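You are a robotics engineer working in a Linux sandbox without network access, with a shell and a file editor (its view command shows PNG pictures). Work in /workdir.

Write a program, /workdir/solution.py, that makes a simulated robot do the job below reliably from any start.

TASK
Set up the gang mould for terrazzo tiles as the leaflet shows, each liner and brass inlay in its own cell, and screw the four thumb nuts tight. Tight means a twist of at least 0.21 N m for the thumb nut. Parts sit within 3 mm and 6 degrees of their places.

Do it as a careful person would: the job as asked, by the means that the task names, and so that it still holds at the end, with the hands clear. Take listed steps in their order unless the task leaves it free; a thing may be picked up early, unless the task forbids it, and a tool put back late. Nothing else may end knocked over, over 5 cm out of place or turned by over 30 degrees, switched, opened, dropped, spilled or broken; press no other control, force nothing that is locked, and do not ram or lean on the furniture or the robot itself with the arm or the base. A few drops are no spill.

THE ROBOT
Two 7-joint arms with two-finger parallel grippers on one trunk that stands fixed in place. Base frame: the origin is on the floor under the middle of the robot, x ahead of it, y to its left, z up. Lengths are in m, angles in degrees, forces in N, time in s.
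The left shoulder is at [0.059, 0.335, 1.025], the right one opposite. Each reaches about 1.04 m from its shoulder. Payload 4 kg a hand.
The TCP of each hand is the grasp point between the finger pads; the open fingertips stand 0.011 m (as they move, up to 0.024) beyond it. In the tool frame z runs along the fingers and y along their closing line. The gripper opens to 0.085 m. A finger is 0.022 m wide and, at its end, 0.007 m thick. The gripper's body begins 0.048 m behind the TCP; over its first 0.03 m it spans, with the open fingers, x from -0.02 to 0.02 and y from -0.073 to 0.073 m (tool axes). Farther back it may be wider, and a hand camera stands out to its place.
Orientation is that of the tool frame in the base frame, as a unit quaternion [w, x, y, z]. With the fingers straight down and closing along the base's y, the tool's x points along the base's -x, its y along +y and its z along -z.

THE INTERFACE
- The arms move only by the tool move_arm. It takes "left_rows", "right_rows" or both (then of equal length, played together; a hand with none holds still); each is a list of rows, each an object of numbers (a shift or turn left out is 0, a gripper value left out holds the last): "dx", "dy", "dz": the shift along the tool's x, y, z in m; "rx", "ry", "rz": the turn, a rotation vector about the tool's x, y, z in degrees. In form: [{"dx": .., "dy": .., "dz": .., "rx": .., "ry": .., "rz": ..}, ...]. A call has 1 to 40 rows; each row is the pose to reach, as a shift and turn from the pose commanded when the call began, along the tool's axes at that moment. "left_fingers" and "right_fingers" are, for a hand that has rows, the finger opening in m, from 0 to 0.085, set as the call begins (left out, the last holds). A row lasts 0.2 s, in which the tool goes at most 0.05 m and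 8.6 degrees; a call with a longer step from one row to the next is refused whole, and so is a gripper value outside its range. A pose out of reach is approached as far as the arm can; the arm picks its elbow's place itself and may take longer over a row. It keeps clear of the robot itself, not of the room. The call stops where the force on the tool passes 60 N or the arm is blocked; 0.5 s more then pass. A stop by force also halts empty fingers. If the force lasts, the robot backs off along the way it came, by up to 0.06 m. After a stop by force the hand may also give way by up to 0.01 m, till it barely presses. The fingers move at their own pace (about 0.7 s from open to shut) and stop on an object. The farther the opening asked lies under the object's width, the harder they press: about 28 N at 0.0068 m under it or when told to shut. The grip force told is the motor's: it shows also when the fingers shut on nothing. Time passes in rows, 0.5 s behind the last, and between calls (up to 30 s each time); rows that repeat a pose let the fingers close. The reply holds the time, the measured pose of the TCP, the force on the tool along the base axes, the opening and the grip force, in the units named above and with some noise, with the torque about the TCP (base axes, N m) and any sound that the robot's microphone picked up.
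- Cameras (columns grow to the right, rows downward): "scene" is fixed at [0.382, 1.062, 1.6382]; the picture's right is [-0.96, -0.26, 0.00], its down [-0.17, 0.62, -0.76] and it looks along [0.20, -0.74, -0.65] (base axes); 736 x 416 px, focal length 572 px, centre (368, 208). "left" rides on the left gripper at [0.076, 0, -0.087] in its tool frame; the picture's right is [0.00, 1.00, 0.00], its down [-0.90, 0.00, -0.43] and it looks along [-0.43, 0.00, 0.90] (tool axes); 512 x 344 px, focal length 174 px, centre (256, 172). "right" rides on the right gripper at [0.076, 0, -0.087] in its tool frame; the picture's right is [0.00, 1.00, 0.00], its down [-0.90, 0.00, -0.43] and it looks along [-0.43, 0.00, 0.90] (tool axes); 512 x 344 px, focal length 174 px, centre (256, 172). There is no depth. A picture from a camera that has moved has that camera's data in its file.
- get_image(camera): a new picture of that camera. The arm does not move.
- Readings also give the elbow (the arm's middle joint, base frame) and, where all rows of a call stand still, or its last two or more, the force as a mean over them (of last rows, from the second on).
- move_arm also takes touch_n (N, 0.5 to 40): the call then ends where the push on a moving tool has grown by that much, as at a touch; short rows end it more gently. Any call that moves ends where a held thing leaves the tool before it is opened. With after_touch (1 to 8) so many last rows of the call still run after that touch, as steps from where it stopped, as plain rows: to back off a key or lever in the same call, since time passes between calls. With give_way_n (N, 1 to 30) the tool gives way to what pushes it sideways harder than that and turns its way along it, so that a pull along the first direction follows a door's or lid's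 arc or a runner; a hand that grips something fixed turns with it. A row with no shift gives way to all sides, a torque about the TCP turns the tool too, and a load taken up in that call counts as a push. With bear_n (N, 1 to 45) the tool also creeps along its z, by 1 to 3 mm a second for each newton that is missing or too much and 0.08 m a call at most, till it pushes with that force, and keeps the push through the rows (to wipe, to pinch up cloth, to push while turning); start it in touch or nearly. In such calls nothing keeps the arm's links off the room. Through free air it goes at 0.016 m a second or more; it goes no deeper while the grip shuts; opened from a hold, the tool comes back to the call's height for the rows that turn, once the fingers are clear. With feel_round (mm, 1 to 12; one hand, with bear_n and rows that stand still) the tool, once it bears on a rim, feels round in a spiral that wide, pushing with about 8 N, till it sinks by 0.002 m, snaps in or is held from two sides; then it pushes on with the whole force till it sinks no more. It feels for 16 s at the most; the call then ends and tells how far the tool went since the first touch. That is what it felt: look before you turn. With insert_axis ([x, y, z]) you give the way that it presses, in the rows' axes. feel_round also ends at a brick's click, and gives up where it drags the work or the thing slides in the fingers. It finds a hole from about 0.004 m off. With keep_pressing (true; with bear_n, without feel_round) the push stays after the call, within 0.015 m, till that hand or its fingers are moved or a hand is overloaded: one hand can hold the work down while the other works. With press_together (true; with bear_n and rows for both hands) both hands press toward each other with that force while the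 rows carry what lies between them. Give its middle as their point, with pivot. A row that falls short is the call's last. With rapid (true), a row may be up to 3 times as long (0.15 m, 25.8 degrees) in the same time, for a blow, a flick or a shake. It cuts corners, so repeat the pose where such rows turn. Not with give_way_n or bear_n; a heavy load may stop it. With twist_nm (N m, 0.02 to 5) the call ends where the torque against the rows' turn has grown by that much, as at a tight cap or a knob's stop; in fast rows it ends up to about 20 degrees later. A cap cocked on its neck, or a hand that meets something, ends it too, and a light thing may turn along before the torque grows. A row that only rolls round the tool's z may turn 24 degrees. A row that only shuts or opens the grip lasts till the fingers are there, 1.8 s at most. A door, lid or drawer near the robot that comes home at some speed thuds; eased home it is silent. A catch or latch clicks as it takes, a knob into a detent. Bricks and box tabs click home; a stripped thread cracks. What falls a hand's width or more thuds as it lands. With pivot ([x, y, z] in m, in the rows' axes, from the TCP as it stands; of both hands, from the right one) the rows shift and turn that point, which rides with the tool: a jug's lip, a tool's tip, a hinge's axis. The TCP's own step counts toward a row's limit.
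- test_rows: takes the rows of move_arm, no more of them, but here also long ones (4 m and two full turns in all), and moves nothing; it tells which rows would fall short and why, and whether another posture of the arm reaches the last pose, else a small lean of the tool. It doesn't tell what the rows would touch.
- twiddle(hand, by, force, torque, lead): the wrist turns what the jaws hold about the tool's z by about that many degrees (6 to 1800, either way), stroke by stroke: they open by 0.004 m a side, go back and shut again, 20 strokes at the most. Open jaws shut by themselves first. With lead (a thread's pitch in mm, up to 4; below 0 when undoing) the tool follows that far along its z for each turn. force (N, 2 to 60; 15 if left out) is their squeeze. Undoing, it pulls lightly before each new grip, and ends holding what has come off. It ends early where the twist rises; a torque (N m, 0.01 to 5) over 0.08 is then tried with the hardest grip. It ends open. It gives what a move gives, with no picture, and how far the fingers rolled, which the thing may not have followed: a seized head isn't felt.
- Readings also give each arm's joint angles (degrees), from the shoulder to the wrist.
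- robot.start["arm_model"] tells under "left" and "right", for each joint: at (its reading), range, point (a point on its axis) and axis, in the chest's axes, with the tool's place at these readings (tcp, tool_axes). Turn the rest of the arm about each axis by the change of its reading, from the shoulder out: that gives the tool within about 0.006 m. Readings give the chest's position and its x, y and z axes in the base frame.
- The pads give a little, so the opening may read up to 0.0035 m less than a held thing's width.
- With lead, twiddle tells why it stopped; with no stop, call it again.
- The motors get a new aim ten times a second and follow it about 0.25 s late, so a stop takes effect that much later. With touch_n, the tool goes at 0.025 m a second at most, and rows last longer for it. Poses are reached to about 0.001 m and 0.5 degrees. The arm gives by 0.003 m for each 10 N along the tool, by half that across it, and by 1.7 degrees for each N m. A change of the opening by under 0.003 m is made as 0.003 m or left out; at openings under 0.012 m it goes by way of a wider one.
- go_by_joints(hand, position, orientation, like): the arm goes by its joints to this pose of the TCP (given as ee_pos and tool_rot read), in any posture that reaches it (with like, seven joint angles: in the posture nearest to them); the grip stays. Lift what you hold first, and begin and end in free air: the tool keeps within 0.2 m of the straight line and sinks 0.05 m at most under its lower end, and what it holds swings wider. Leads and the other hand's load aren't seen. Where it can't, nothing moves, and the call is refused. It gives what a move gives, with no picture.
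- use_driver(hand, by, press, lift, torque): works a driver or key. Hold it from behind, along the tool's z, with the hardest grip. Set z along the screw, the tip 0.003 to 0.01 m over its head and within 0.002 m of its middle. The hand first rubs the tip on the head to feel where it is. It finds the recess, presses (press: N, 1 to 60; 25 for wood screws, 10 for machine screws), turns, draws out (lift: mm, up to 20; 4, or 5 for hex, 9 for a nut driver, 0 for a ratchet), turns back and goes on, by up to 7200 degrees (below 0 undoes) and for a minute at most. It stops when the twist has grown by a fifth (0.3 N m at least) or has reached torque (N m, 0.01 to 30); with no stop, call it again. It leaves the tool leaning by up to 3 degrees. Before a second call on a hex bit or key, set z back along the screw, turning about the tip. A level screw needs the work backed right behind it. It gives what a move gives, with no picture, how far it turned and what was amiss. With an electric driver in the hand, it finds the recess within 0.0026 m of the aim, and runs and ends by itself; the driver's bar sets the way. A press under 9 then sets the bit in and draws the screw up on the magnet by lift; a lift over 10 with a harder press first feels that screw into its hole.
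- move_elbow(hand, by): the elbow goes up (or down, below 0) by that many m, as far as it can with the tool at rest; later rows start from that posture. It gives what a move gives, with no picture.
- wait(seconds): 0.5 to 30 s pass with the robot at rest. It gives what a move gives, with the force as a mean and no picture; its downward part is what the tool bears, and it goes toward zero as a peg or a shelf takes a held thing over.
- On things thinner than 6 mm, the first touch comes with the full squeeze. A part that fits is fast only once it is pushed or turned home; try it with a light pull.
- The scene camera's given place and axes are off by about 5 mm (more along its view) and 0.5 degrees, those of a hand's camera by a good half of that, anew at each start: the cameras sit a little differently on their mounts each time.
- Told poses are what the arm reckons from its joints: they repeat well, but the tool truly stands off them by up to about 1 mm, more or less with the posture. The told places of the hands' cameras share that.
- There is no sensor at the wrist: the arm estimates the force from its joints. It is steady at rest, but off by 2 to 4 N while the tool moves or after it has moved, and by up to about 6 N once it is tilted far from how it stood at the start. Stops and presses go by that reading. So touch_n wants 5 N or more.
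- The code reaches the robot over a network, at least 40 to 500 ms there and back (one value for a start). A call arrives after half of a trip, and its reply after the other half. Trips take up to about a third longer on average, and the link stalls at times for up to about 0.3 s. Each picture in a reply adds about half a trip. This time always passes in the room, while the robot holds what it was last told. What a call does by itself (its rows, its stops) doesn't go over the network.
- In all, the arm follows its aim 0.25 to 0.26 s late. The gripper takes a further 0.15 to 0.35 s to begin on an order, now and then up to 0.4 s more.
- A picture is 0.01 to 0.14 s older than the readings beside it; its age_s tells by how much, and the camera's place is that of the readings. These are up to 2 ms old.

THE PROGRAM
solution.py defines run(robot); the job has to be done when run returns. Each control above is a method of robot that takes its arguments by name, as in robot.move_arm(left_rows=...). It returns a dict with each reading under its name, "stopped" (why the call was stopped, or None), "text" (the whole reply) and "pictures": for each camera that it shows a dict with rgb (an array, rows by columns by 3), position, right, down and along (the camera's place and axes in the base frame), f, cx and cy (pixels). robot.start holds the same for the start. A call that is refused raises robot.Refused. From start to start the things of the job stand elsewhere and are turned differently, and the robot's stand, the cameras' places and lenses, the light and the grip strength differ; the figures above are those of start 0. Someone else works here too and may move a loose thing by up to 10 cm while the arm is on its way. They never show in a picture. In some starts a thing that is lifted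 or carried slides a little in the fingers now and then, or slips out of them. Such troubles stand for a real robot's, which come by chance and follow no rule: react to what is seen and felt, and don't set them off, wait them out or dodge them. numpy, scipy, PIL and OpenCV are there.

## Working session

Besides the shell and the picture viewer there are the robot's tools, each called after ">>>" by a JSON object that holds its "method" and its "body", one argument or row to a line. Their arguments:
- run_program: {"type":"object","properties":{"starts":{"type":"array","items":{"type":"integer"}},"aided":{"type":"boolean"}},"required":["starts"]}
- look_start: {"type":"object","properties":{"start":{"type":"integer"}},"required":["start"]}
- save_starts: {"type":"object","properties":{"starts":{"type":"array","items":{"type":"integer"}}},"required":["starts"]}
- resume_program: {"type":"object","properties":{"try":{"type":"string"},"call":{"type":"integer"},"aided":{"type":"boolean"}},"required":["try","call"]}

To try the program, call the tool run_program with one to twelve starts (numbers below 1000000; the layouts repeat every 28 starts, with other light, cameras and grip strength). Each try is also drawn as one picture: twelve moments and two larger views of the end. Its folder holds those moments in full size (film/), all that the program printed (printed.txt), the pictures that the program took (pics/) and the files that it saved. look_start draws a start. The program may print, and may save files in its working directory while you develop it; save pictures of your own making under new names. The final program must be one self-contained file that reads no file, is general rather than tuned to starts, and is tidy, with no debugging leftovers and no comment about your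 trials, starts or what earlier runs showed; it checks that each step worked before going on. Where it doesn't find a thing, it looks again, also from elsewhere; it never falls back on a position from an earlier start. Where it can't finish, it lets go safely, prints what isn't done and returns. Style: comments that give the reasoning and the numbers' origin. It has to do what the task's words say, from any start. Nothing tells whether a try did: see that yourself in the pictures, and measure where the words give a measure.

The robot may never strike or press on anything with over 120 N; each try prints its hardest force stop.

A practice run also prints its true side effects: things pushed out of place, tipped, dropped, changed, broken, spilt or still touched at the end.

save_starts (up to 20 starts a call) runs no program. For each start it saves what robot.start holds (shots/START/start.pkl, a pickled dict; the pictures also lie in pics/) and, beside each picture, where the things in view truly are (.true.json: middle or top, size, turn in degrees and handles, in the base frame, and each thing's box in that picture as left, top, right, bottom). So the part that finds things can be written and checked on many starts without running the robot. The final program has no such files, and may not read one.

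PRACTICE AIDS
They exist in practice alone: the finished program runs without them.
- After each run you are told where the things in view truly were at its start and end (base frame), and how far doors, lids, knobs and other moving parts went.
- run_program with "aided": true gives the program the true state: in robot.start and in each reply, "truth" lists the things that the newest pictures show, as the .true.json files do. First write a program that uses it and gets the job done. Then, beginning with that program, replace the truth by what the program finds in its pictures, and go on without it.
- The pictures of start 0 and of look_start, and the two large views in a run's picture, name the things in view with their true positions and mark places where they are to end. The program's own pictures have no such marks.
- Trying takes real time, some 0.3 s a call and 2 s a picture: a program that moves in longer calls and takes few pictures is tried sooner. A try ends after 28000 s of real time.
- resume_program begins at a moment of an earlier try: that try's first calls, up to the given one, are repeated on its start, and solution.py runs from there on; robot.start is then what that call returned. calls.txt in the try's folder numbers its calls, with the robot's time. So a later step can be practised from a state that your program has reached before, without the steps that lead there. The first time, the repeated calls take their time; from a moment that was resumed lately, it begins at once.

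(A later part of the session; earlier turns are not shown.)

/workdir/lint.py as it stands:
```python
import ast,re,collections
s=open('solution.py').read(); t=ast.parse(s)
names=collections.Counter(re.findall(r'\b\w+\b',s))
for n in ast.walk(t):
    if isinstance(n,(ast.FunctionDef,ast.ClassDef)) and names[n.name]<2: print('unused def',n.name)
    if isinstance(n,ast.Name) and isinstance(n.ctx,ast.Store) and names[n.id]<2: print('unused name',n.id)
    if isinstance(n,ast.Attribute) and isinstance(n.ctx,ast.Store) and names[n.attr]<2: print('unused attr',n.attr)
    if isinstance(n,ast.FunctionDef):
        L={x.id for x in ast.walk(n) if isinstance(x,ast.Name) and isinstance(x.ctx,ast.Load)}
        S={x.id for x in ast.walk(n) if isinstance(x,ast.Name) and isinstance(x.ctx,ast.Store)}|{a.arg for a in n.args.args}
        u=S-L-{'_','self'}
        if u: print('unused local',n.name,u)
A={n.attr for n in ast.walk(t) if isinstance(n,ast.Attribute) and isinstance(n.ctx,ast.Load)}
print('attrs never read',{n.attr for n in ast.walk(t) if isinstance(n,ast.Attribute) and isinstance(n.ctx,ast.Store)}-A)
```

>>> {"method": "run_program", "body": {
  "starts": [124,127,128,129,132,135,138,139]
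}}

```text
start 124: the program ran to its end; ended at 2341 s after 1033 calls; force stops 0; side effects: none; picture: runs/042_start124/film.png
truly, at the start (base frame, m): gang mould base middle [0.749, 0.034, 0.767], turned -90.0 degrees; slotted side middle [0.675, 0.264, 0.771], turned 3.0 degrees; clamp strap middle [0.664, 0.435, 0.761], turned 3.0 degrees; slotted side middle [0.671, 0.321, 0.771], turned 3.0 degrees; clamp strap middle [0.668, 0.379, 0.761], turned 3.0 degrees; divider middle [0.585, -0.195, 0.77], turned -90.0 degrees; divider middle [0.635, -0.195, 0.77], turned -90.0 degrees; divider middle [0.685, -0.195, 0.77], turned -90.0 degrees; divider middle [0.735, -0.195, 0.77], turned -90.0 degrees; divider middle [0.785, -0.195, 0.77], turned -90.0 degrees; round inlay middle [0.795, -0.289, 0.758], turned 14.0 degrees; red liner middle [0.585, 0.002, 0.756], turned -94.0 degrees; square inlay middle [0.613, -0.307, 0.758], turned -40.0 degrees; blue liner middle [0.544, 0.151, 0.756], turned 82.0 degrees; green liner middle [0.581, -0.076, 0.755], turned -94.0 degrees; hexagon inlay middle [0.538, -0.188, 0.756], turned 118.0 degrees
truly, at the end (base frame, m): gang mould base middle [0.732, 0.024, 0.767], turned -96.0 degrees; slotted side middle [0.782, 0.019, 0.765], turned 84.0 degrees; clamp strap middle [0.683, 0.031, 0.783], turned 83.0 degrees; slotted side middle [0.683, 0.03, 0.765], turned -96.0 degrees; clamp strap middle [0.782, 0.018, 0.783], turned 83.0 degrees; divider middle [0.746, 0.14, 0.772], turned -7.0 degrees; divider middle [0.739, 0.082, 0.772], turned 173.0 degrees; divider middle [0.726, -0.033, 0.772], turned -7.0 degrees; divider middle [0.733, 0.024, 0.772], turned 174.0 degrees; divider middle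 [0.719, -0.091, 0.772], turned -7.0 degrees; round inlay middle [0.735, 0.112, 0.769], turned 83.0 degrees; red liner middle [0.742, 0.111, 0.758], turned -97.0 degrees; square inlay middle [0.728, 0.054, 0.769], turned -97.0 degrees; blue liner middle [0.736, 0.053, 0.758], turned -97.0 degrees; green liner middle [0.729, -0.005, 0.757], turned -97.0 degrees; hexagon inlay middle [0.715, -0.061, 0.769], turned 143.0 degrees
seats 20 tight 4 calls 1033 cpu 174
321 s: stopped in row 3 (right hand): the held thing left the tool; the commanded pose is now the measured one
709 s: the divider 1 does not go in
994 s: stopped in row 3 (right hand): the held thing left the tool; the commanded pose is now the measured one

start 127: the program ran to its end; ended at 2104 s after 922 calls; force stops 0; side effects: none; picture: runs/042_start127/film.png
truly, at the start (base frame, m): gang mould base middle [0.744, 0.046, 0.767], turned -92.0 degrees; slotted side middle [0.7, 0.265, 0.771], turned 0.0 degrees; clamp strap middle [0.701, 0.437, 0.761], turned 0.0 degrees; slotted side middle [0.7, 0.322, 0.771], turned 0.0 degrees; clamp strap middle [0.701, 0.38, 0.761], turned 0.0 degrees; divider middle [0.585, -0.195, 0.77], turned -90.0 degrees; divider middle [0.635, -0.195, 0.77], turned -90.0 degrees; divider middle [0.685, -0.195, 0.77], turned -90.0 degrees; divider middle [0.735, -0.195, 0.77], turned -90.0 degrees; divider middle [0.785, -0.195, 0.77], turned -90.0 degrees; round inlay middle [0.837, -0.296, 0.755], turned 74.0 degrees; red liner middle [0.552, 0.006, 0.756], turned -49.0 degrees; square inlay middle [0.528, -0.234, 0.754], turned -24.0 degrees; blue liner middle [0.556, 0.167, 0.756], turned 178.0 degrees; green liner middle [0.594, -0.088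, 0.755], turned -88.0 degrees; hexagon inlay middle [0.556, -0.313, 0.758], turned 78.0 degrees
truly, at the end (base frame, m): gang mould base middle [0.738, 0.068, 0.767], turned -87.0 degrees; slotted side middle [0.788, 0.07, 0.765], turned 93.0 degrees; clamp strap middle [0.688, 0.065, 0.783], turned -87.0 degrees; slotted side middle [0.688, 0.065, 0.765], turned -87.0 degrees; clamp strap middle [0.788, 0.07, 0.783], turned 93.0 degrees; divider middle [0.731, 0.184, 0.772], turned -177.0 degrees; divider middle [0.735, 0.126, 0.772], turned -177.0 degrees; divider middle [0.741, 0.009, 0.772], turned 3.0 degrees; divider middle [0.739, 0.067, 0.772], turned -177.0 degrees; divider middle [0.745, -0.048, 0.772], turned 3.0 degrees; round inlay middle [0.726, 0.154, 0.769], turned -115.0 degrees; red liner middle [0.733, 0.155, 0.758], turned -87.0 degrees; square inlay middle [0.729, 0.097, 0.769], turned 3.0 degrees; blue liner middle [0.737, 0.097, 0.758], turned -87.0 degrees; green liner middle [0.74, 0.039, 0.757], turned -87.0 degrees; hexagon inlay middle [0.736, -0.02, 0.769], turned 153.0 degrees
seats 20 tight 4 calls 922 cpu 150
1400 s: the fingers did not close on the thumb nut

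start 128: the program ran to its end; ended at 2189 s after 884 calls; force stops 0; side effects: none; picture: runs/042_start128/film.png
truly, at the start (base frame, m): gang mould base middle [0.745, -0.055, 0.767], turned -90.0 degrees; slotted side middle [0.716, 0.164, 0.771], turned 3.0 degrees; clamp strap middle [0.708, 0.335, 0.761], turned 3.0 degrees; slotted side middle [0.713, 0.221, 0.771], turned 3.0 degrees; clamp strap middle [0.711, 0.278, 0.761], turned 3.0 degrees; divider middle [0.585, -0.295, 0.77], turned -90.0 degrees; divider middle [0.635, -0.295, 0.77], turned -90.0 degrees; divider middle [0.685, -0.295, 0.77], turned -90.0 degrees; divider middle [0.735, -0.295, 0.77], turned -90.0 degrees; divider middle [0.785, -0.295, 0.77], turned -90.0 degrees; round inlay middle [0.765, -0.384, 0.758], turned -90.0 degrees; red liner middle [0.59, -0.094, 0.756], turned -90.0 degrees; square inlay middle [0.867, -0.398, 0.749], turned -141.0 degrees; blue liner middle [0.56, 0.063, 0.756], turned -103.0 degrees; green liner middle [0.554, -0.183, 0.755], turned -60.0 degrees; hexagon inlay middle [0.703, -0.383, 0.758], turned -69.0 degrees
truly, at the end (base frame, m): gang mould base middle [0.734, -0.078, 0.767], turned -94.0 degrees; slotted side middle [0.784, -0.082, 0.765], turned 86.0 degrees; clamp strap middle [0.684, -0.075, 0.783], turned -94.0 degrees; slotted side middle [0.684, -0.075, 0.765], turned -94.0 degrees; clamp strap middle [0.783, -0.081, 0.783], turned 86.0 degrees; divider middle [0.733, -0.078, 0.772], turned -4.0 degrees; divider middle [0.742, 0.037, 0.772], turned -4.0 degrees; divider middle [0.731, -0.136, 0.772], turned -4.0 degrees; divider middle [0.739, -0.021, 0.772], turned -4.0 degrees; divider middle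 [0.726, -0.194, 0.772], turned -4.0 degrees; round inlay middle [0.733, 0.008, 0.769], turned -19.0 degrees; red liner middle [0.74, 0.008, 0.758], turned -94.0 degrees; square inlay middle [0.729, -0.049, 0.769], turned 176.0 degrees; blue liner middle [0.736, -0.05, 0.758], turned -94.0 degrees; green liner middle [0.732, -0.108, 0.757], turned -94.0 degrees; hexagon inlay middle [0.721, -0.165, 0.769], turned -33.0 degrees
seats 20 tight 4 calls 884 cpu 120
322 s: the blue liner has stayed behind

start 129: the program ran to its end; ended at 2325 s after 992 calls; force stops 0; side effects: none; picture: runs/042_start129/film.png
truly, at the start (base frame, m): gang mould base middle [0.749, 0.044, 0.767], turned -89.0 degrees; slotted side middle [0.685, 0.264, 0.771], turned 0.0 degrees; clamp strap middle [0.685, 0.436, 0.761], turned 0.0 degrees; slotted side middle [0.685, 0.321, 0.771], turned 0.0 degrees; clamp strap middle [0.685, 0.379, 0.761], turned 0.0 degrees; divider middle [0.585, -0.195, 0.77], turned -90.0 degrees; divider middle [0.635, -0.195, 0.77], turned -90.0 degrees; divider middle [0.685, -0.195, 0.77], turned -90.0 degrees; divider middle [0.735, -0.195, 0.77], turned -90.0 degrees; divider middle [0.785, -0.195, 0.77], turned -90.0 degrees; round inlay middle [0.533, -0.238, 0.755], turned -34.0 degrees; red liner middle [0.59, 0.006, 0.756], turned -90.0 degrees; square inlay middle [0.529, -0.308, 0.755], turned -47.0 degrees; blue liner middle [0.619, 0.171, 0.756], turned 151.0 degrees; green liner middle [0.56, -0.075, 0.755], turned 98.0 degrees; hexagon inlay middle [0.614, -0.276, 0.758], turned 16.0 degrees
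truly, at the end (base frame, m): gang mould base middle [0.746, 0.038, 0.767], turned -83.0 degrees; slotted side middle [0.796, 0.043, 0.765], turned 97.0 degrees; clamp strap middle [0.696, 0.032, 0.783], turned -83.0 degrees; slotted side middle [0.697, 0.032, 0.765], turned -83.0 degrees; clamp strap middle [0.796, 0.044, 0.783], turned 97.0 degrees; divider middle [0.732, 0.152, 0.772], turned -173.0 degrees; divider middle [0.739, 0.095, 0.772], turned -173.0 degrees; divider middle [0.747, 0.038, 0.772], turned 7.0 degrees; divider middle [0.753, -0.02, 0.772], turned -173.0 degrees; divider middle [0.759, -0.078, 0.772], turned -173.0 degrees; round inlay middle [0.727, 0.123, 0.769], turned 141.0 degrees; red liner middle [0.735, 0.124, 0.758], turned -84.0 degrees; square inlay middle [0.734, 0.065, 0.769], turned 7.0 degrees; blue liner middle [0.742, 0.066, 0.758], turned -83.0 degrees; green liner middle [0.749, 0.009, 0.757], turned -83.0 degrees; hexagon inlay middle [0.748, -0.05, 0.769], turned -84.0 degrees
seats 20 tight 4 calls 992 cpu 192

start 132: the program ran to its end; ended at 1886 s after 850 calls; force stops 0; side effects: none; picture: runs/042_start132/film.png
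truly, at the start (base frame, m): gang mould base middle [0.746, 0.066, 0.767], turned -91.0 degrees; slotted side middle [0.672, 0.263, 0.771], turned 174.0 degrees; clamp strap middle [0.669, 0.447, 0.761], turned -5.0 degrees; slotted side middle [0.659, 0.333, 0.771], turned -5.0 degrees; clamp strap middle [0.664, 0.39, 0.761], turned -5.0 degrees; divider middle [0.585, -0.195, 0.77], turned -90.0 degrees; divider middle [0.635, -0.195, 0.77], turned -90.0 degrees; divider middle [0.685, -0.195, 0.77], turned -90.0 degrees; divider middle [0.735, -0.195, 0.77], turned -90.0 degrees; divider middle [0.785, -0.195, 0.77], turned -90.0 degrees; round inlay middle [0.759, -0.298, 0.758], turned -97.0 degrees; red liner middle [0.594, -0.005, 0.756], turned -90.0 degrees; square inlay middle [0.532, -0.219, 0.755], turned -7.0 degrees; blue liner middle [0.566, 0.159, 0.756], turned 103.0 degrees; green liner middle [0.594, -0.083, 0.755], turned -90.0 degrees; hexagon inlay middle [0.584, -0.28, 0.758], turned -83.0 degrees
truly, at the end (base frame, m): gang mould base middle [0.738, 0.069, 0.767], turned -86.0 degrees; slotted side middle [0.788, 0.072, 0.765], turned 94.0 degrees; clamp strap middle [0.688, 0.067, 0.783], turned -87.0 degrees; slotted side middle [0.688, 0.066, 0.765], turned -87.0 degrees; clamp strap middle [0.788, 0.072, 0.783], turned 94.0 degrees; divider middle [0.731, 0.185, 0.772], turned -176.0 degrees; divider middle [0.735, 0.127, 0.772], turned -177.0 degrees; divider middle [0.742, 0.011, 0.772], turned 3.0 degrees; divider middle [0.739, 0.069, 0.772], turned -176.0 degrees; divider middle [0.746, -0.047, 0.772], turned 4.0 degrees; round inlay middle [0.725, 0.156, 0.769], turned -4.0 degrees; red liner middle [0.732, 0.156, 0.758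], turned -86.0 degrees; square inlay middle [0.729, 0.098, 0.769], turned 3.0 degrees; blue liner middle [0.736, 0.099, 0.758], turned -87.0 degrees; green liner middle [0.74, 0.04, 0.757], turned -86.0 degrees; hexagon inlay middle [0.735, -0.019, 0.769], turned -27.0 degrees
seats 20 tight 4 calls 850 cpu 117

start 135: the program ran to its end; ended at 1831 s after 829 calls; force stops 0; side effects: none; picture: runs/042_start135/film.png
truly, at the start (base frame, m): gang mould base middle [0.749, 0.145, 0.767], turned -90.0 degrees; slotted side middle [0.716, 0.362, 0.771], turned -2.0 degrees; clamp strap middle [0.722, 0.533, 0.761], turned -2.0 degrees; slotted side middle [0.718, 0.419, 0.771], turned -2.0 degrees; clamp strap middle [0.72, 0.476, 0.761], turned -2.0 degrees; divider middle [0.585, -0.095, 0.77], turned -90.0 degrees; divider middle [0.635, -0.095, 0.77], turned -90.0 degrees; divider middle [0.685, -0.095, 0.77], turned -90.0 degrees; divider middle [0.735, -0.095, 0.77], turned -90.0 degrees; divider middle [0.785, -0.095, 0.77], turned -90.0 degrees; round inlay middle [0.867, -0.182, 0.749], turned 5.0 degrees; red liner middle [0.59, 0.106, 0.756], turned -90.0 degrees; square inlay middle [0.565, -0.194, 0.758], turned 133.0 degrees; blue liner middle [0.59, 0.262, 0.756], turned -90.0 degrees; green liner middle [0.618, 0.016, 0.755], turned -151.0 degrees; hexagon inlay middle [0.532, -0.087, 0.754], turned 177.0 degrees
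truly, at the end (base frame, m): gang mould base middle [0.724, 0.162, 0.767], turned -90.0 degrees; slotted side middle [0.775, 0.163, 0.765], turned 90.0 degrees; clamp strap middle [0.675, 0.163, 0.783], turned -90.0 degrees; slotted side middle [0.674, 0.163, 0.765], turned -90.0 degrees; clamp strap middle [0.774, 0.163, 0.783], turned -90.0 degrees; divider middle [0.725, 0.279, 0.772], turned 0.0 degrees; divider middle [0.725, 0.221, 0.772], turned -180.0 degrees; divider middle [0.725, 0.163, 0.772], turned 179.0 degrees; divider middle [0.724, 0.105, 0.772], turned 180.0 degrees; divider middle [0.724, 0.047, 0.772], turned 0.0 degrees; round inlay middle [0.718, 0.25, 0.769], turned 49.0 degrees; red liner middle [0.725, 0.25, 0.758], turned -90.0 degrees; square inlay middle [0.716, 0.192, 0.769], turned 179.0 degrees; blue liner middle [0.724, 0.192, 0.758], turned -92.0 degrees; green liner middle [0.724, 0.133, 0.757], turned -90.0 degrees; hexagon inlay middle [0.716, 0.076, 0.769], turned -30.0 degrees
seats 20 tight 4 calls 829 cpu 96

start 138: the program ran to its end; ended at 2507 s after 1067 calls; force stops 0; side effects: none; picture: runs/042_start138/film.png
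truly, at the start (base frame, m): gang mould base middle [0.748, 0.01, 0.767], turned -83.0 degrees; slotted side middle [0.685, 0.214, 0.771], turned 0.0 degrees; clamp strap middle [0.685, 0.386, 0.761], turned 0.0 degrees; slotted side middle [0.685, 0.271, 0.771], turned 0.0 degrees; clamp strap middle [0.685, 0.329, 0.761], turned 0.0 degrees; divider middle [0.585, -0.245, 0.77], turned -90.0 degrees; divider middle [0.635, -0.245, 0.77], turned -90.0 degrees; divider middle [0.685, -0.245, 0.77], turned -90.0 degrees; divider middle [0.735, -0.245, 0.77], turned -90.0 degrees; divider middle [0.785, -0.245, 0.77], turned -90.0 degrees; round inlay middle [0.534, -0.315, 0.755], turned 68.0 degrees; red liner middle [0.567, -0.038, 0.756], turned -90.0 degrees; square inlay middle [0.546, -0.222, 0.758], turned 25.0 degrees; blue liner middle [0.567, 0.118, 0.756], turned -90.0 degrees; green liner middle [0.567, -0.116, 0.755], turned -90.0 degrees; hexagon inlay middle [0.818, -0.34, 0.758], turned 170.0 degrees
truly, at the end (base frame, m): gang mould base middle [0.733, 0.015, 0.767], turned -79.0 degrees; slotted side middle [0.781, 0.025, 0.765], turned 101.0 degrees; clamp strap middle [0.781, 0.025, 0.783], turned 102.0 degrees; slotted side middle [0.683, 0.005, 0.765], turned -79.0 degrees; clamp strap middle [0.683, 0.004, 0.783], turned -78.0 degrees; divider middle [0.722, 0.072, 0.772], turned 11.0 degrees; divider middle [0.744, -0.041, 0.772], turned 11.0 degrees; divider middle [0.732, 0.015, 0.772], turned 12.0 degrees; divider middle [0.71, 0.129, 0.772], turned -168.0 degrees; divider middle [0.756, -0.099, 0.772], turned -168.0 degrees; round inlay middle [0.708, 0.098, 0.769], turned 103.0 degrees; red liner middle [0.716, 0.1, 0.758],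 turned -78.0 degrees; square inlay middle [0.719, 0.042, 0.769], turned 102.0 degrees; blue liner middle [0.727, 0.043, 0.758], turned -79.0 degrees; green liner middle [0.739, -0.013, 0.757], turned -79.0 degrees; hexagon inlay middle [0.742, -0.071, 0.769], turned 161.0 degrees
seats 20 tight 4 calls 1067 cpu 202
189 s: stopped in row 3 (left hand): the held thing left the tool; the commanded pose is now the measured one
740 s: stopped in row 3 (right hand): the held thing left the tool; the commanded pose is now the measured one
1133 s: stopped in row 3 (left hand): the held thing left the tool; the commanded pose is now the measured one

start 139: the program ran to its end; ended at 2191 s after 893 calls; force stops 0; side effects: none; picture: runs/042_start139/film.png
truly, at the start (base frame, m): gang mould base middle [0.752, 0.146, 0.767], turned -84.0 degrees; slotted side middle [0.685, 0.364, 0.771], turned 0.0 degrees; clamp strap middle [0.685, 0.536, 0.761], turned 0.0 degrees; slotted side middle [0.685, 0.421, 0.771], turned 0.0 degrees; clamp strap middle [0.685, 0.479, 0.761], turned 0.0 degrees; divider middle [0.585, -0.095, 0.77], turned -90.0 degrees; divider middle [0.635, -0.095, 0.77], turned -90.0 degrees; divider middle [0.685, -0.095, 0.77], turned -90.0 degrees; divider middle [0.735, -0.095, 0.77], turned -90.0 degrees; divider middle [0.785, -0.095, 0.77], turned -90.0 degrees; round inlay middle [0.765, -0.184, 0.758], turned -90.0 degrees; red liner middle [0.614, 0.107, 0.756], turned 176.0 degrees; square inlay middle [0.537, -0.111, 0.756], turned 90.0 degrees; blue liner middle [0.59, 0.262, 0.756], turned -90.0 degrees; green liner middle [0.59, 0.028, 0.755], turned -90.0 degrees; hexagon inlay middle [0.846, -0.206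, 0.749], turned 147.0 degrees
truly, at the end (base frame, m): gang mould base middle [0.725, 0.162, 0.767], turned -88.0 degrees; slotted side middle [0.775, 0.164, 0.765], turned 92.0 degrees; clamp strap middle [0.776, 0.165, 0.783], turned -88.0 degrees; slotted side middle [0.675, 0.16, 0.765], turned -88.0 degrees; clamp strap middle [0.675, 0.16, 0.783], turned -88.0 degrees; divider middle [0.721, 0.278, 0.772], turned -178.0 degrees; divider middle [0.723, 0.22, 0.772], turned -178.0 degrees; divider middle [0.725, 0.162, 0.772], turned -178.0 degrees; divider middle [0.727, 0.104, 0.772], turned -178.0 degrees; divider middle [0.73, 0.046, 0.772], turned 2.0 degrees; round inlay middle [0.715, 0.248, 0.769], turned -133.0 degrees; red liner middle [0.722, 0.249, 0.758], turned -88.0 degrees; square inlay middle [0.717, 0.191, 0.769], turned 92.0 degrees; blue liner middle [0.724, 0.191, 0.758], turned -88.0 degrees; green liner middle [0.726, 0.133, 0.757], turned -88.0 degrees; hexagon inlay middle [0.72, 0.075, 0.769], turned -148.0 degrees
seats 20 tight 4 calls 893 cpu 120
532 s: stopped in row 4 (right hand): the held thing left the tool; the commanded pose is now the measured one
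```

View /workdir/runs/042_start124/film.png

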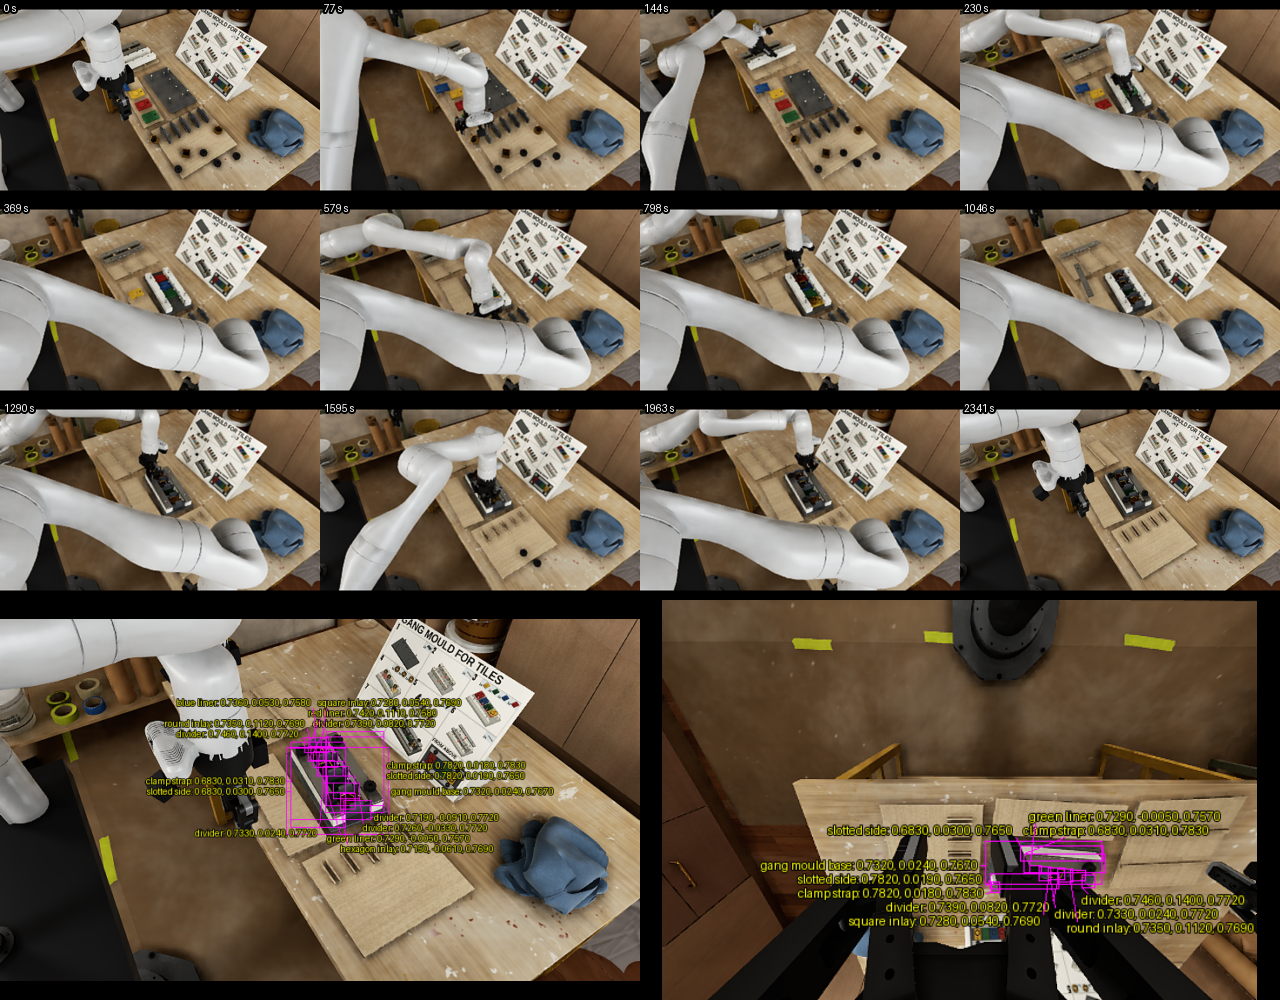

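```bash
cd /workdir; show(){ n=$(grep -n "$2" runs/$1/trace.txt | head -1 | cut -d: -f1); sed -n "$((n-$3)),$((n+$4))p" runs/$1/trace.txt | sed -E 's/ Tq \[[^]]*\]//' | cut -c1-170; echo ------; }; show 042_start124 "does not go in" 28 3; show 042_start128 "stayed behind" 14 2; show 042_start127 "did not close" 8 2
```

```text
  held 0.4 0.38 0.28 [-0.14  0.07  0.03 -0.01 -0.87  0.03]
  mould 0.54 0.54 3890 [ 0.39  0.3  -0.17 -0.02  0.03  0.07]
  seated yellow liner 0.41 0.55 232 [-0.59  0.25 -0.03  0.   -0.    0.06]
down 1.4 r [715.3 -60.5 789. ] e [0.6 0.  4.4] [ 0.1  -0.13 -0.07] F [-1.4 -2.1  4.9] w 32.5 21.8 t 564.6  
  [look r 271 ]
  mould 0.58 0.58 4019 [ 0.03  0.06 -0.25  0.    0.02 -0.03]
  seated hexagon inlay 0.42 0.56 241 [-0.33  0.65 -0.27 -0.13  0.37 -0.39]
== checkpoint 9 call 271 t 567.9 cpu 97
  plan divider 1 left True 1.05 10.0 7.8 6.0 0.0 0.0
  [look l 274 ]
  confirm divider 0.36 0.32 [-1.69 -0.24  0.    0.    0.    0.08]
gripped 7.8 l [ 585.4 -194.   805. ] e [ 0.1 -0.1  0.1] [-0.05 -0.01  0.02] F [-0.6 -0.8  2.4] w 8.0 21.7 t 585.0  
  [look l 278 ]
  held 0.45 0.42 0.23 [ 0.41  0.08  0.02  0.02 -0.    0.  ]
  [look l 283 ]
  held 0.47 0.47 0.35 [-0.42  0.18 -0.07  0.03  0.77 -0.13]
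  mould 0.59 0.59 3744 [ 1.67 -0.14 -0.14 -0.01  0.05 -0.04]
down 9.1 l [743.6 138.5 816. ] e [0.5 0.1 0. ] [-0.1   0.23  0.17] F [0.2 1.  2.7] w 8.0 21.3 t 601.4  10 (left hand): the force on the tool changed by as muc 
felt 9.2 [-2.1  0.5] l [741.  138.9 816.1] e [0. 0. 0.] [0. 0. 0.] F [-0.4  1.3  8.5] w 8.0 21.7 t 609.9  3 (left hand): it sank and bears again, or is held from 
felt 7.7 [0.1 2.1] l [743.2 140.5 814.6] e [0. 0. 0.] [0. 0. 0.] F [0.4 0.3 8.2] w 8.0 22.2 t 627.2  
felt 7.1 [-2.2  1.8] l [740.9 140.2 814. ] e [0. 0. 0.] [0. 0. 0.] F [-0.4 -2.5  8.5] w 8.4 21.7 t 644.0  
  [look l 295 ]
  held 0.53 0.53 0.32 0.37 [-0.57 -0.1   0.16 -0.04 -1.66  0.16]
  mould 0.6 0.6 3740 [-0.08 -0.08 -0.4   0.01  0.06  0.04]
down 7.4 l [742.8 138.4 814. ] e [ 0.9 -0.2  0. ] [ 0.06  0.15 -0.05] F [0.4 1.7 2.1] w 8.0 21.6 t 661.8  11 (left hand): the force on the tool changed by as muc 
felt 6.6 [-1.3  0.2] l [740.6 138.8 813.2] e [0. 0. 0.] [0. 0. 0.] F [0.8 1.8 7.9] w 8.0 21.6 t 679.0  
felt 6.6 [ 2.1 -0.8] l [744.  137.8 813.2] e [0. 0. 0.] [0. 0. 0.] F [1.4 0.7 8.7] w 8.0 22.3 t 685.7  3 (left hand): it sank and bears again, or is held from 
felt 6.0 [1.  0.3] l [742.9 138.9 812.6] e [0. 0. 0.] [0. 0. 0.] F [-0.2  0.4  8. ] w 8.0 21.5 t 702.9  
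!! 709 s: the divider 1 does not go in
  [look l 310 ]
  held 0.67 0.59 0.68 0.5 [ 0.29 -0.13 -1.   -0.03  0.12  0.1 ]
set down 4.9 l [598.1  18.2 810.5] e [ 0.7 -0.  -0. ] [ 0.04 -0.19  0.28] F [-0.7  1.1  1.3] w 8.0 21.5 t 724.4  8 (left hand): the force on the tool changed by as much 
------
down 0.5 l [725.3   8.  775.1] e [0.4 0.3 3.5] [0.04 0.1  0.23] F [-1.9  2.2  6. ] w 48.3 31.3 t 284.9  
  [look l 118 ]
  mould 0.64 0.64 3122 [0.03 0.06 0.03 0.01 0.01 0.05]
  seated red liner 0.5 0.67 360 [ 0.08 -0.31  0.24  0.71  0.5   0.29]
== checkpoint 4 call 118 t 288.9 cpu 47
  plan blue liner right True 1.23 5.0 24.6 6.0 0.0 0.0
  [look r 121 ]
  confirm blue liner 0.55 0.48 [-0.69 -0.65  0.    0.    0.   -0.02]
gripped 24.6 r [551.8  65.1 783.6] e [0.2 0.2 0.3] [ 0.29 -0.08  0.03] F [2.1 1.4 0.4] w 24.8 31.7 t 306.1  
  [look r 125 ]
  held 0.51 0.51 0.47 [ 0.58  0.02 -0.2  -0.04  0.02 -0.16]
  [look r 130 ]
  held 0.48 0.48 0.36 [ 0.11  0.09  0.01  0.02  1.13 -0.04]
  mould 0.53 0.53 2984 [-1.43  1.01 -0.21  0.01  0.06 -0.08]
!! 322 s: the blue liner has stayed behind
  [look l 137 ]
  [look l 139 ]
------
stroke 19 2119 r [692.7 -23.5 815.5] e [0. 0. 0.] [0. 0. 0.] F [-0.3  0.5 -0.1] w 29.2 30.4 t 1377.0  5 (right hand): the torque grew by the amount asked; th 
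stroke 20 2125 r [693.4 -23.1 815.2] e [0. 0. 0.] [0. 0. 0.] F [0.4 1.6 0.2] w 29.7 29.7 t 1382.7  3 (right hand): the torque grew by the amount asked; th 
stroke 21 2127 r [693.3 -24.1 816.1] e [0. 0. 0.] [0. 0. 0.] F [-0.3  1.   0.1] w 28.9 29.5 t 1387.0  2 (right hand): the torque grew by the amount asked; th 
== checkpoint 18 call 620 t 1389.5 cpu 129
  plan thumb nut 3 right True 2.97 30.0 30.0 6.0 0.0 0.0
  [look r 622 ]
  confirm thumb nut 0.67 0.62 [ 0.18 -0.17  0.    0.    0.    0.43]
gripped 30.0 r [ 730.7 -342.9  777.9] e [ 0.1 -0.2 -0.6] [-0.01 -0.1   0.05] F [-0.1  1.8  0.4] w 0.0 23.6 t 1400.2  
!! 1400 s: the fingers did not close on the thumb nut
  [look l 632 ]
  [look l 634 ]
------
```

```bash
cd /workdir && show(){ n=$(grep -n "$2" runs/$1/trace.txt | head -1 | cut -d: -f1); sed -n "$((n-$3)),$((n+$4))p" runs/$1/trace.txt | grep -v '\[look' | sed -E 's/ Tq \[[^]]*\]//' | cut -c1-150; echo ------; }; show 042_start124 "does not go in" 0 50; grep -n 'seated red\|seated blue\|seated green\|seated yellow' runs/042_start124/trace.txt; ls runs/042_start124/pics | sed -n '1,400p' | grep -E '^(283|295)_' ; show 042_start128 "stayed behind" 0 32;  show 042_start127 "did not close" 0 32
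```

```text
!! 709 s: the divider 1 does not go in
  held 0.67 0.59 0.68 0.5 [ 0.29 -0.13 -1.   -0.03  0.12  0.1 ]
set down 4.9 l [598.1  18.2 810.5] e [ 0.7 -0.  -0. ] [ 0.04 -0.19  0.28] F [-0.7  1.1  1.3] w 8.0 21.5 t 724.4  8 (left hand): the force on the tool 
  mould 0.57 0.57 0.57 0.57 0.57 6709 [-0.8   0.08 -0.19 -0.03  0.06  0.2 ]
  plan divider 1 left True 0.7 5.0 7.8 6.0 0.0 0.0
  confirm divider 0.52 0.45 [ 0.34 -0.07  0.    0.    0.    0.09]
gripped 7.8 l [599.4  18.3 804.1] e [-0.   0.3 -0.1] [-0.05  0.05 -0.03] F [1.2 1.6 1.1] w 8.0 22.0 t 781.9  
  held 0.52 0.52 0.37 [ 0.7  -0.13 -0.02  0.01  0.01  0.03]
  held 0.37 0.38 0.22 [ 0.11 -0.09 -2.34  0.   -0.33  0.04]
  mould 0.59 0.59 3751 [ 1.19 -0.34 -0.22 -0.    0.05 -0.25]
down -1.9 l [744.2 137.7 806.3] e [-0.1  0.2  1.1] [-0.04  0.33  0.05] F [1.6 3.4 1.1] w 8.0 21.9 t 797.7  
  mould 0.59 0.59 4023 [ 0.04  0.25 -0.26  0.    0.05 -0.11]
  seated divider 1 0.5 0.67 197 [-0.74  0.54  0.97  0.15 -0.41  0.21]
== checkpoint 10 call 357 t 800.4 cpu 116
  plan divider 2 left True 1.64 20.0 34.0 6.0 0.0 0.0
  confirm divider 0.48 0.42 [-1.54  0.55  0.    0.    0.    0.07]
gripped 34.0 l [ 630.  -196.8  803.9] e [ 0.2 -0.3 -0.1] [-0.06 -0.02  0.04] F [0.4 0.6 1.5] w 33.9 21.9 t 809.7  
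  held 0.5 0.5 0.26 [ 0.11 -0.06 -0.03 -0.03 -0.08  0.07]
  held 0.66 0.66 0.55 [ 0.41  0.01 -0.03  0.    0.26  0.04]
  mould 0.6 0.6 3353 [-0.7   0.32 -0.15  0.01  0.06  0.32]
down 0.3 l [739.9  85.2 806. ] e [0.7 0.6 3.3] [-0.04 -0.01  0.04] F [-1.2  2.2  4.2] w 33.9 21.9 t 827.3  
  mould 0.59 0.59 3738 [ 0.35  0.45 -0.08  0.01  0.05 -0.1 ]
  seated divider 2 0.42 0.55 180 [ 0.42  0.76  0.44  1.28  0.24 -0.1 ]
== checkpoint 11 call 374 t 830.7 cpu 117
  plan divider 3 right True 1.11 15.0 7.8 6.0 0.0 0.0
  confirm divider 0.4 0.35 [0.11 0.38 0.   0.   0.   0.87]
gripped 7.8 r [ 735.3 -198.8  805.6] e [0.4 0.2 0.2] [-0.04 -0.05 -0.08] F [-0.2 -1.7 -0.4] w 8.0 21.8 t 846.5  
  held 0.41 0.34 0.23 [-0.26 -0.4   0.   -0.08 -0.02  0.31]
------
88:  seated green liner 0.49 0.66 228 [ 0.36 -0.27 -0.82  1.33 -0.05 -0.03]
103:  seated red liner 0.47 0.63 308 [-0.14  0.76  0.56 -0.3   0.35 -0.31]
118:  seated blue liner 0.39 0.52 382 [ 0.75  0.27  0.89 -0.29  1.36 -0.22]
159:  seated yellow liner 0.5 0.67 276 [-0.63  1.14  0.39 -0.5   0.52  0.32]
170:  seated red liner 0.46 0.61 202 [ 0.43  0.71  0.   -0.    0.   -0.23]
185:  seated blue liner 0.43 0.58 265 [ 0.55 -0.19  0.01  0.    0.    0.1 ]
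209:  seated yellow liner 0.41 0.55 232 [-0.59  0.25 -0.03  0.   -0.    0.06]
!! 322 s: the blue liner has stayed behind
  mould 0.54 0.54 0.54 0.54 0.54 6226 [ 0.66  0.44  0.32 -0.03  0.01  0.24]
  gone blue liner 0.08
  mould 0.52 0.52 8935 [-0.21  0.   -0.09  0.03  0.04 -0.13]
  examined blue liner 0.44 0.18 0.16 [737.6 -51.8 767.5] yaw -91.8 tilt 18.2
  found blue liner [737.6 -51.8 764.6] yaw -91.8 tilt 18.2
  plan blue liner left False 1.51 -0.0 48.3 6.0 18.21 0.0
  confirm blue liner 0.57 [ 1.21 -1.65  0.23  0.05  0.07  0.26]
gripped 48.3 l [742.  -48.5 790. ] e [0.2 0.4 0.6] [-0.11 -0.08  0.26] F [-1.1  1.   3.5] w 48.3 31.0 t 419.0  
  held 0.55 0.55 0.55 0.47 [-0.37  0.14  1.56  0.07 -0.8   0.36]
  held 0.52 0.52 0.37 [ 0.03 -0.04  0.13  0.12 -0.03 -0.13]
set down 0.8 l [595.4 -89.7 771.1] e [0.5 0.  0. ] [-0.06  0.01  0.16] F [-2.7 -1.2  3.3] w 48.3 31.6 t 433.8  11 (left hand): the force on the tool c
  plan blue liner right True 1.25 5.0 24.6 6.0 0.0 0.0
  confirm blue liner 0.55 0.49 [-0.4   2.11  0.    0.    0.    0.28]
------
!! 1400 s: the fingers did not close on the thumb nut
  mould 0.44 0.44 0.44 0.44 0.44 6223 [-0.2  -0.16 -0.08 -0.02  0.04  0.08]
  gone thumb nut 0.01
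  found thumb nut [795.7 -332.0 749.0] yaw 14.8 tilt 0.0
  examined thumb nut 0.49 0.49 [795.5 -332.0 747.3] yaw -166.1 tilt 0.0
  found thumb nut [795.5 -332.0 749.0] yaw -166.1 tilt 0.0
  plan thumb nut 3 right True 2.97 30.0 30.0 6.0 0.0 0.0
  confirm thumb nut 0.6 0.57 [-0.38  0.39  0.   -0.   -0.    0.68]
gripped 30.0 r [ 793.2 -326.5  778.4] e [ 0.2  0.3 -0.2] [-0.08 -0.03 -0.11] F [1.6 1.5 1. ] w 30.0 29.7 t 1473.9  
  held 0.47 0.45 0.28 0.45 [ 1.33 -0.14 -0.04 -0.01 -0.   -0.01]
  held 0.45 0.45 0.27 0.48 [ 0.45  0.03 -3.33 -0.01 -0.27 -0.  ]
  held 0.55 0.58 0.31 0.51 [-0.04  0.09 -0.03  0.   -0.19 -0.02]
  mould 0.4 0.3 641 [-0.96 -1.56 -0.01  0.    0.   -1.39]
nut 4.2 True r [778.5 156.4 823.9] e [-0.6  1.1 -0.2] [-0.34  0.39  0.09] F [ 0.8  0.8 -3.1] w 29.7 30.1 t 1493.4  8 (right hand): the force on the to
------
```

```bash
cd /workdir && rm -rf src_042 && cp -r src src_042 && python3 final.py && python3 lint.py; cat src/30_vision.py
```

```text
2580 lines
attrs never read set()


# ---------------------------------------------------------------------------
# Pictures, and fitting a model's edges to them
# ---------------------------------------------------------------------------

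# Colours are told apart relative to the bench's wood, which takes out the light and
# the camera's cast. Each is a box in (red over blue, green over both, brightness),
# all as logarithms; brass is the wall's colour or the dark inside of an inlay.
COLOURS = {
    "wood": [((-0.2, -0.12, -1.2), (0.4, 0.12, 0.7))],
    "white": [((-0.6, -0.2, 0.18), (-0.16, 0.15, 9))],
    "grey": [((-0.7, -0.2, -1.7), (-0.17, 0.15, 0.35))],
    "dark": [((-0.7, -0.3, -9), (-0.15, 0.2, -0.42)), ((-0.7, -0.3, -9), (0.15, 0.2, -1.2))],
    "blue": [((-9, -0.3, -9), (-0.72, 0.2, 9))],
    "green": [((-9, 0.2, -9), (0.15, 9, 9))],
    "red": [((0.25, -9, -9), (9, -0.3, 9))],
    "yellow": [((0.2, 0.13, -1.3), (9, 9, 9))],
    "brass": [((0.42, -0.2, -9), (9, 9, -0.3)), ((-9, -9, -9), (9, 9, -1.9))],
    "black": [((-9, -9, -9), (9, 9, -1.9))],
}


class View:
    """One picture of a hand camera, with what is needed to measure in it."""

    def __init__(self, picture, lens, opening):
        self.rgb = np.ascontiguousarray(picture["rgb"], np.uint8)
        self.focal = picture["f"]
        self.centre = np.array([picture["cx"], picture["cy"]]) - 0.5  # pixel middles
        axes = np.column_stack([picture["right"], picture["down"], picture["along"]])
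        self.told = shift(*picture["position"])
        self.told[:3, :3] = Rotation.from_matrix(axes).as_matrix()
        self.tool = self.told @ inv(CAMERA)   # finer than the rounded quaternion
        self.lens, self.opening = lens, opening
        smooth = cv2.GaussianBlur(self.rgb.astype(np.float32), (0, 0), 0.6)
        self.slopes = np.concatenate([cv2.Sobel(smooth, cv2.CV_32F, i, 1 - i, scale=1 / 8)
                                      for i in (1, 0)], 2).astype(np.float16)
        self.size = np.array(self.rgb.shape[1::-1])

    def free(self):
        """The pixels that the hand leaves free; its model is coarse, so it is grown by three."""
        hand = self.outline(hand_shape(self.opening).in_view, self.tool)
        return cv2.dilate(hand, np.ones((7, 7))) == 0

    @property
    def camera(self):
        return self.told @ self.lens.mount

    @property
    def eye(self):
        return self.camera[:3, 3]

    def project(self, points):
        local = apply(inv(self.camera), points)
        return self.focal * local[..., :2] / np.maximum(local[..., 2:], 1e-3) + self.centre

    def on_level(self, pixels, z):
        """Where the sight lines through these pixels meet the height z."""
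        flat_rays = (np.asarray(pixels, float) - self.centre) / self.focal
        rays = np.concatenate([flat_rays, np.ones_like(flat_rays[..., :1])], -1)
        rays = rays @ self.camera[:3, :3].T
        return self.eye + rays * ((z - self.eye[2]) / np.minimum(rays[..., 2:], -1e-3))

    def pick(self, image, pixels, *layer):
        """The image's values at the nearest pixels; zero at and beyond its border."""
        column, row = np.moveaxis(pixels.round().astype(int), -1, 0)
        width, height = self.size
        inside = (column > 2) & (row > 2) & (column < width - 3) & (row < height - 3)
        return image[(*layer, row * inside, column * inside)] * inside

    def outline(self, solids, pose):
        """A mask of the pixels that these solids cover."""
        mask = np.zeros(self.rgb.shape[:2], np.uint8)
        for solid in solids:
            corners = np.clip(self.project(apply(pose, solid.corners)), -5000, 5000)
            cv2.fillConvexPoly(mask, cv2.convexHull(corners.round().astype(np.int32)), 1)
        return mask

    def tones(self):
        red, green, blue = cv2.split(np.log(cv2.GaussianBlur(self.rgb, (0, 0), 0.7) + np.float32(8)))
        return cv2.merge([red - blue, green - (red + blue) / 2, (red + green + blue) / 3])

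    def masks(self):
        tones = self.tones() - self.lens.wood
        return {name: sum(cv2.inRange(tones, *box) // 255 for box in boxes) > 0
                for name, boxes in COLOURS.items()}

    def crests(self):
        """For eight directions: how clear an edge runs through each pixel, from 0 to 255."""
        slopes, layers = self.slopes.astype(np.float32), []
        grid = np.stack(np.meshgrid(*map(np.arange, self.size)), -1).astype(np.float32)
        normals = polygon(1, 16)[:8].astype(np.float32)
        steep = [np.linalg.norm(slopes[..., :3] * x + slopes[..., 3:] * y, axis=-1) for x, y in normals]
        for i, across in enumerate(steep):
            ahead, behind = (cv2.remap(across, grid + s * normals[i], None, cv2.INTER_LINEAR)
                             for s in (1, -1))
            peak = (across >= np.maximum(ahead, behind)) & (across > 1.5 * steep[i - 4])
            layers.append(peak * (across > Matches.FAINT) * across / (across + Matches.CLEAR))
        return (np.array(layers) * 255).astype(np.uint8)

    def ridges(self):
        """The crests, widened by a pixel on each side for a coarse search."""
        return np.array([cv2.add(cv2.dilate(layer, np.ones((3, 3))) // 2, cv2.blur(layer, (3, 3)))
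                         for layer in self.crests])

    def ridge_at(self, pixels, normals):
        """How clearly edges with these normals show at the pixels, from 0 to 1."""
        layer = np.round(np.arctan2(normals[..., 1], normals[..., 0]) / np.pi * 8).astype(int) % 8
        return self.pick(self.ridges, pixels, layer) / 255

    def hidden(self, points, things):
        """Which points lie off the picture, behind the hand or behind (shape, pose) things."""
        hidden, camera = ~self.pick(self.free, self.project(points)), self.eye
        for shape, pose in things:
            back = inv(pose)
            eye, local = apply(back, camera), apply(back, points)
            rays, ways = unit(local - eye), shape.middles - eye
            near = (ways ** 2).sum(1) - (rays @ ways.T) ** 2 < shape.radii ** 2
            for i in np.flatnonzero(near.any(0)):
                some = near[:, i] & ~hidden
                hidden[some] = shape.solids[i].hides(eye, local[some])
        return hidden

    def edges_of(self, shape, pose, others=()):
        """The samples of a shape's edges that this picture should show."""
        samples = shape.samples
        sight = unit(apply(inv(pose), self.eye) - samples[:, :3])
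        a, b = (samples[:, 6:9] * sight).sum(1), (samples[:, 9:12] * sight).sum(1)
        samples = samples[np.where(samples[:, 13] > 0, a * b < 0, np.maximum(a, b) > 0.03)]
        return samples[~self.hidden(apply(pose, samples[:, :3]), [(shape, pose), *others])]

    def lay(self, samples, pose):
        """Pixel, normal and length in pixels of edge samples."""
        pixels = self.project(apply(pose, samples[:, :3]))
        ahead = self.project(apply(pose, samples[:, :3] + samples[:, 3:6] * samples[:, 12:13]))
        along = ahead - pixels
        return pixels, unit(along)[:, ::-1] * (1, -1), np.linalg.norm(along, axis=1)

    def contrast(self, pixels, normals):
        """The change of colour per pixel across an edge, and that along it."""
        low = np.clip(pixels.min((0, 1)).astype(int) - 2, 0, self.size - 4)
        high = np.maximum(pixels.max((0, 1)).astype(int) + 4, low + 4)
        slopes = self.slopes[low[1]:high[1], low[0]:high[0]].astype(np.float32)
        where = (pixels - low).astype(np.float32)
        dx, dy = (cv2.remap(slopes[..., i:i + 3], where, None, cv2.INTER_CUBIC) for i in (0, 3))
        nx, ny = normals[..., :1], normals[..., 1:]
        across = np.linalg.norm(dx * nx + dy * ny, axis=-1)
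        along = np.linalg.norm(dx * ny - dy * nx, axis=-1)
        return across, along


class Lens:
    """What is learnt about one camera: its true pose, seen from its told one, and its cast."""

    def __init__(self):
        self.mount, self.wood = np.eye(4), None

    def learn_wood(self, views):
        """Bare wood is the commonest warm, fairly bright tone in pictures of the bench."""
        tones = np.concatenate([view.tones()[:170:3, 130:380:3].reshape(-1, 3) for view in views])
        warm = (tones[:, 0] > 0.12) & (tones[:, 0] < 0.8) & (np.abs(tones[:, 1]) < 0.15)
        bright = tones[:, 2] > np.percentile(tones[warm, 2], 15)
        self.wood = np.median(tones[warm & bright], 0)


class Matches:
    """The edges that a picture shows near a model's edges, up to three for each sample."""

    STEP = 0.5      # pixels between the points of a profile
    FAINT = 3.0     # grey levels per pixel: about what grain and wood figure give
    CLEAR = 10.0    # an edge of this contrast counts half

    def __init__(self, view, samples, pose, reach):
        self.view, self.samples = view, samples
        self.pixels, self.normals, length = view.lay(samples, pose)
        self.length = np.minimum(length, 3.0)
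        offsets = np.arange(-reach - self.STEP, reach + 1.5 * self.STEP, self.STEP)
        normals = self.normals[:, None]
        across, along = view.contrast(self.pixels[:, None] + normals * offsets[:, None], normals)
        before, here, after = across[:, :-2], across[:, 1:-1], across[:, 2:]
        peak = (here > before) & (here >= after) & (here > self.FAINT)
        peak &= here > 1.5 * along[:, 1:-1]
        where = offsets[1:-1] + self.STEP * 0.5 * (before - after) / np.minimum(
            before - 2 * here + after, -1e-6)
        strength = np.where(peak, here / (here + self.CLEAR), 0.0)
        best = np.argsort(-strength, axis=1)[:, :3]
        self.strength = np.take_along_axis(strength, best, 1)
        self.offset = np.take_along_axis(np.where(peak, where, 0.0), best, 1)

    def errors(self, pose, scale):
        """Points, their misses in pixels, and weights that fade out beyond the scale."""
        points = apply(pose, self.samples[:, :3])
        moved = ((self.view.project(points) - self.pixels) * self.normals).sum(1)
        miss = moved[:, None] - self.offset
        weight = self.strength * np.exp(-0.5 * (miss / scale) ** 2)
        rows, best = np.arange(len(miss)), weight.argmax(1)
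        return points, miss[rows, best], weight[rows, best] * self.length

    def gradient(self, points):
        """How each miss changes as its point moves in the room."""
        local = apply(inv(self.view.camera), points)
        depth = local[:, 2:]
        outward = (self.normals * local[:, :2]).sum(1, keepdims=True) / depth
        return (np.c_[self.normals, -outward] * self.view.focal / depth) @ self.view.camera[:3, :3].T


def lever(points, gradient, frame):
    """Change of the misses with a small step of the points in the given frame."""
    local, pull = apply(inv(frame), points), gradient @ frame[:3, :3]
    return np.c_[pull, np.cross(local, pull)]


def spread(x, y, z, rx, ry, rz):
    """Standard deviations of a pose along and about its own axes, from mm and degrees."""
    return np.array([x * MM, y * MM, z * MM, rx * DEG, ry * DEG, rz * DEG])


# Neighbouring samples of an edge err together, so a pixel of edge tells far less
# than its own scatter suggests; this weighs the picture against what is known.
PIXEL_NOISE = 1.0


class Fit:
    """A pose with the share of the model's visible edge length that the pictures confirm."""

    def __init__(self, pose, support=0.0, length=0.0):
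        self.pose, self.support, self.length = pose, support, length


def fit_shape(shape, start, views, loose, others=(), reaches=(3, 2, 1.5), axes=np.eye(4), first=None):
    """Fit a pose to the pictures, within the deviations `loose` from the start along the shape's `axes`.

    Edges are sought within `reaches` pixels, in turn, beginning from the start or a `first` guess.
    """
    pose, matches = start if first is None else first, []
    for reach in reaches:
        seen = [(view, view.edges_of(shape, pose, others)) for view in views]
        matches = [Matches(view, samples, pose, reach) for view, samples in seen if len(samples)]
        for scale in np.array([0.6, 0.45, 0.3, 0.3]) * reach:
            normal = np.diag(loose ** -2.0)
            pull = -to_step(inv(start @ axes) @ pose @ axes) / loose ** 2
            for match in matches:
                points, miss, weight = match.errors(pose, scale)
                rate = lever(points, match.gradient(points), pose @ axes)
                weight = weight / max(PIXEL_NOISE, scale) ** 2
                normal = normal + rate.T @ (rate * weight[:, None])
                pull = pull - rate.T @ (miss * weight)
            pose = pose @ axes @ from_step(np.linalg.solve(normal, pull)) @ inv(axes)
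    length = sum(match.length.sum() for match in matches)
    support = sum(match.errors(pose, 0.7)[2].sum() for match in matches)
    return Fit(pose, support / max(length, 1.0), length)


def fit_mount(views):
    """Find the camera's true place on its mount from where it sees the open finger pads."""
    lens, prior = views[0].lens, spread(1.6, 1.6, 3, 0.2, 0.2, 0.2) ** -2.0   # its usual error
    # The pads have parallel edges a few pixels apart, so all likely shifts are tried first.
    steps = np.arange(-7, 7.1, 0.7) * MM
    offsets, score = np.array(list(itertools.product(steps, steps, 1.5 * steps[::2]))), 0.0
    for view in views:
        samples = pad_edges(view.opening)
        points = apply(view.tool, samples[:, :3]) - (offsets @ view.told[:3, :3].T)[:, None]
        score += view.ridge_at(view.project(points), view.lay(samples, view.tool)[1]).mean(1)
    lens.mount = shift(*offsets[score.argmax()])
    for reach in (2, 1.5, 1.5):
        matches = [Matches(view, pad_edges(view.opening), view.tool, reach) for view in views]
        for scale in np.array([0.6, 0.45, 0.3, 0.3]) * reach:
            normal, pull = np.diag(prior), -prior * to_step(lens.mount)
            for match in matches:
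                points, miss, weight = match.errors(match.view.tool, scale)
                rate = -lever(points, match.gradient(points), match.view.camera)
                weight = weight / max(PIXEL_NOISE, scale) ** 2
                normal = normal + rate.T @ (rate * weight[:, None])
                pull = pull - rate.T @ (miss * weight)
            lens.mount = lens.mount @ from_step(np.linalg.solve(normal, pull))
```

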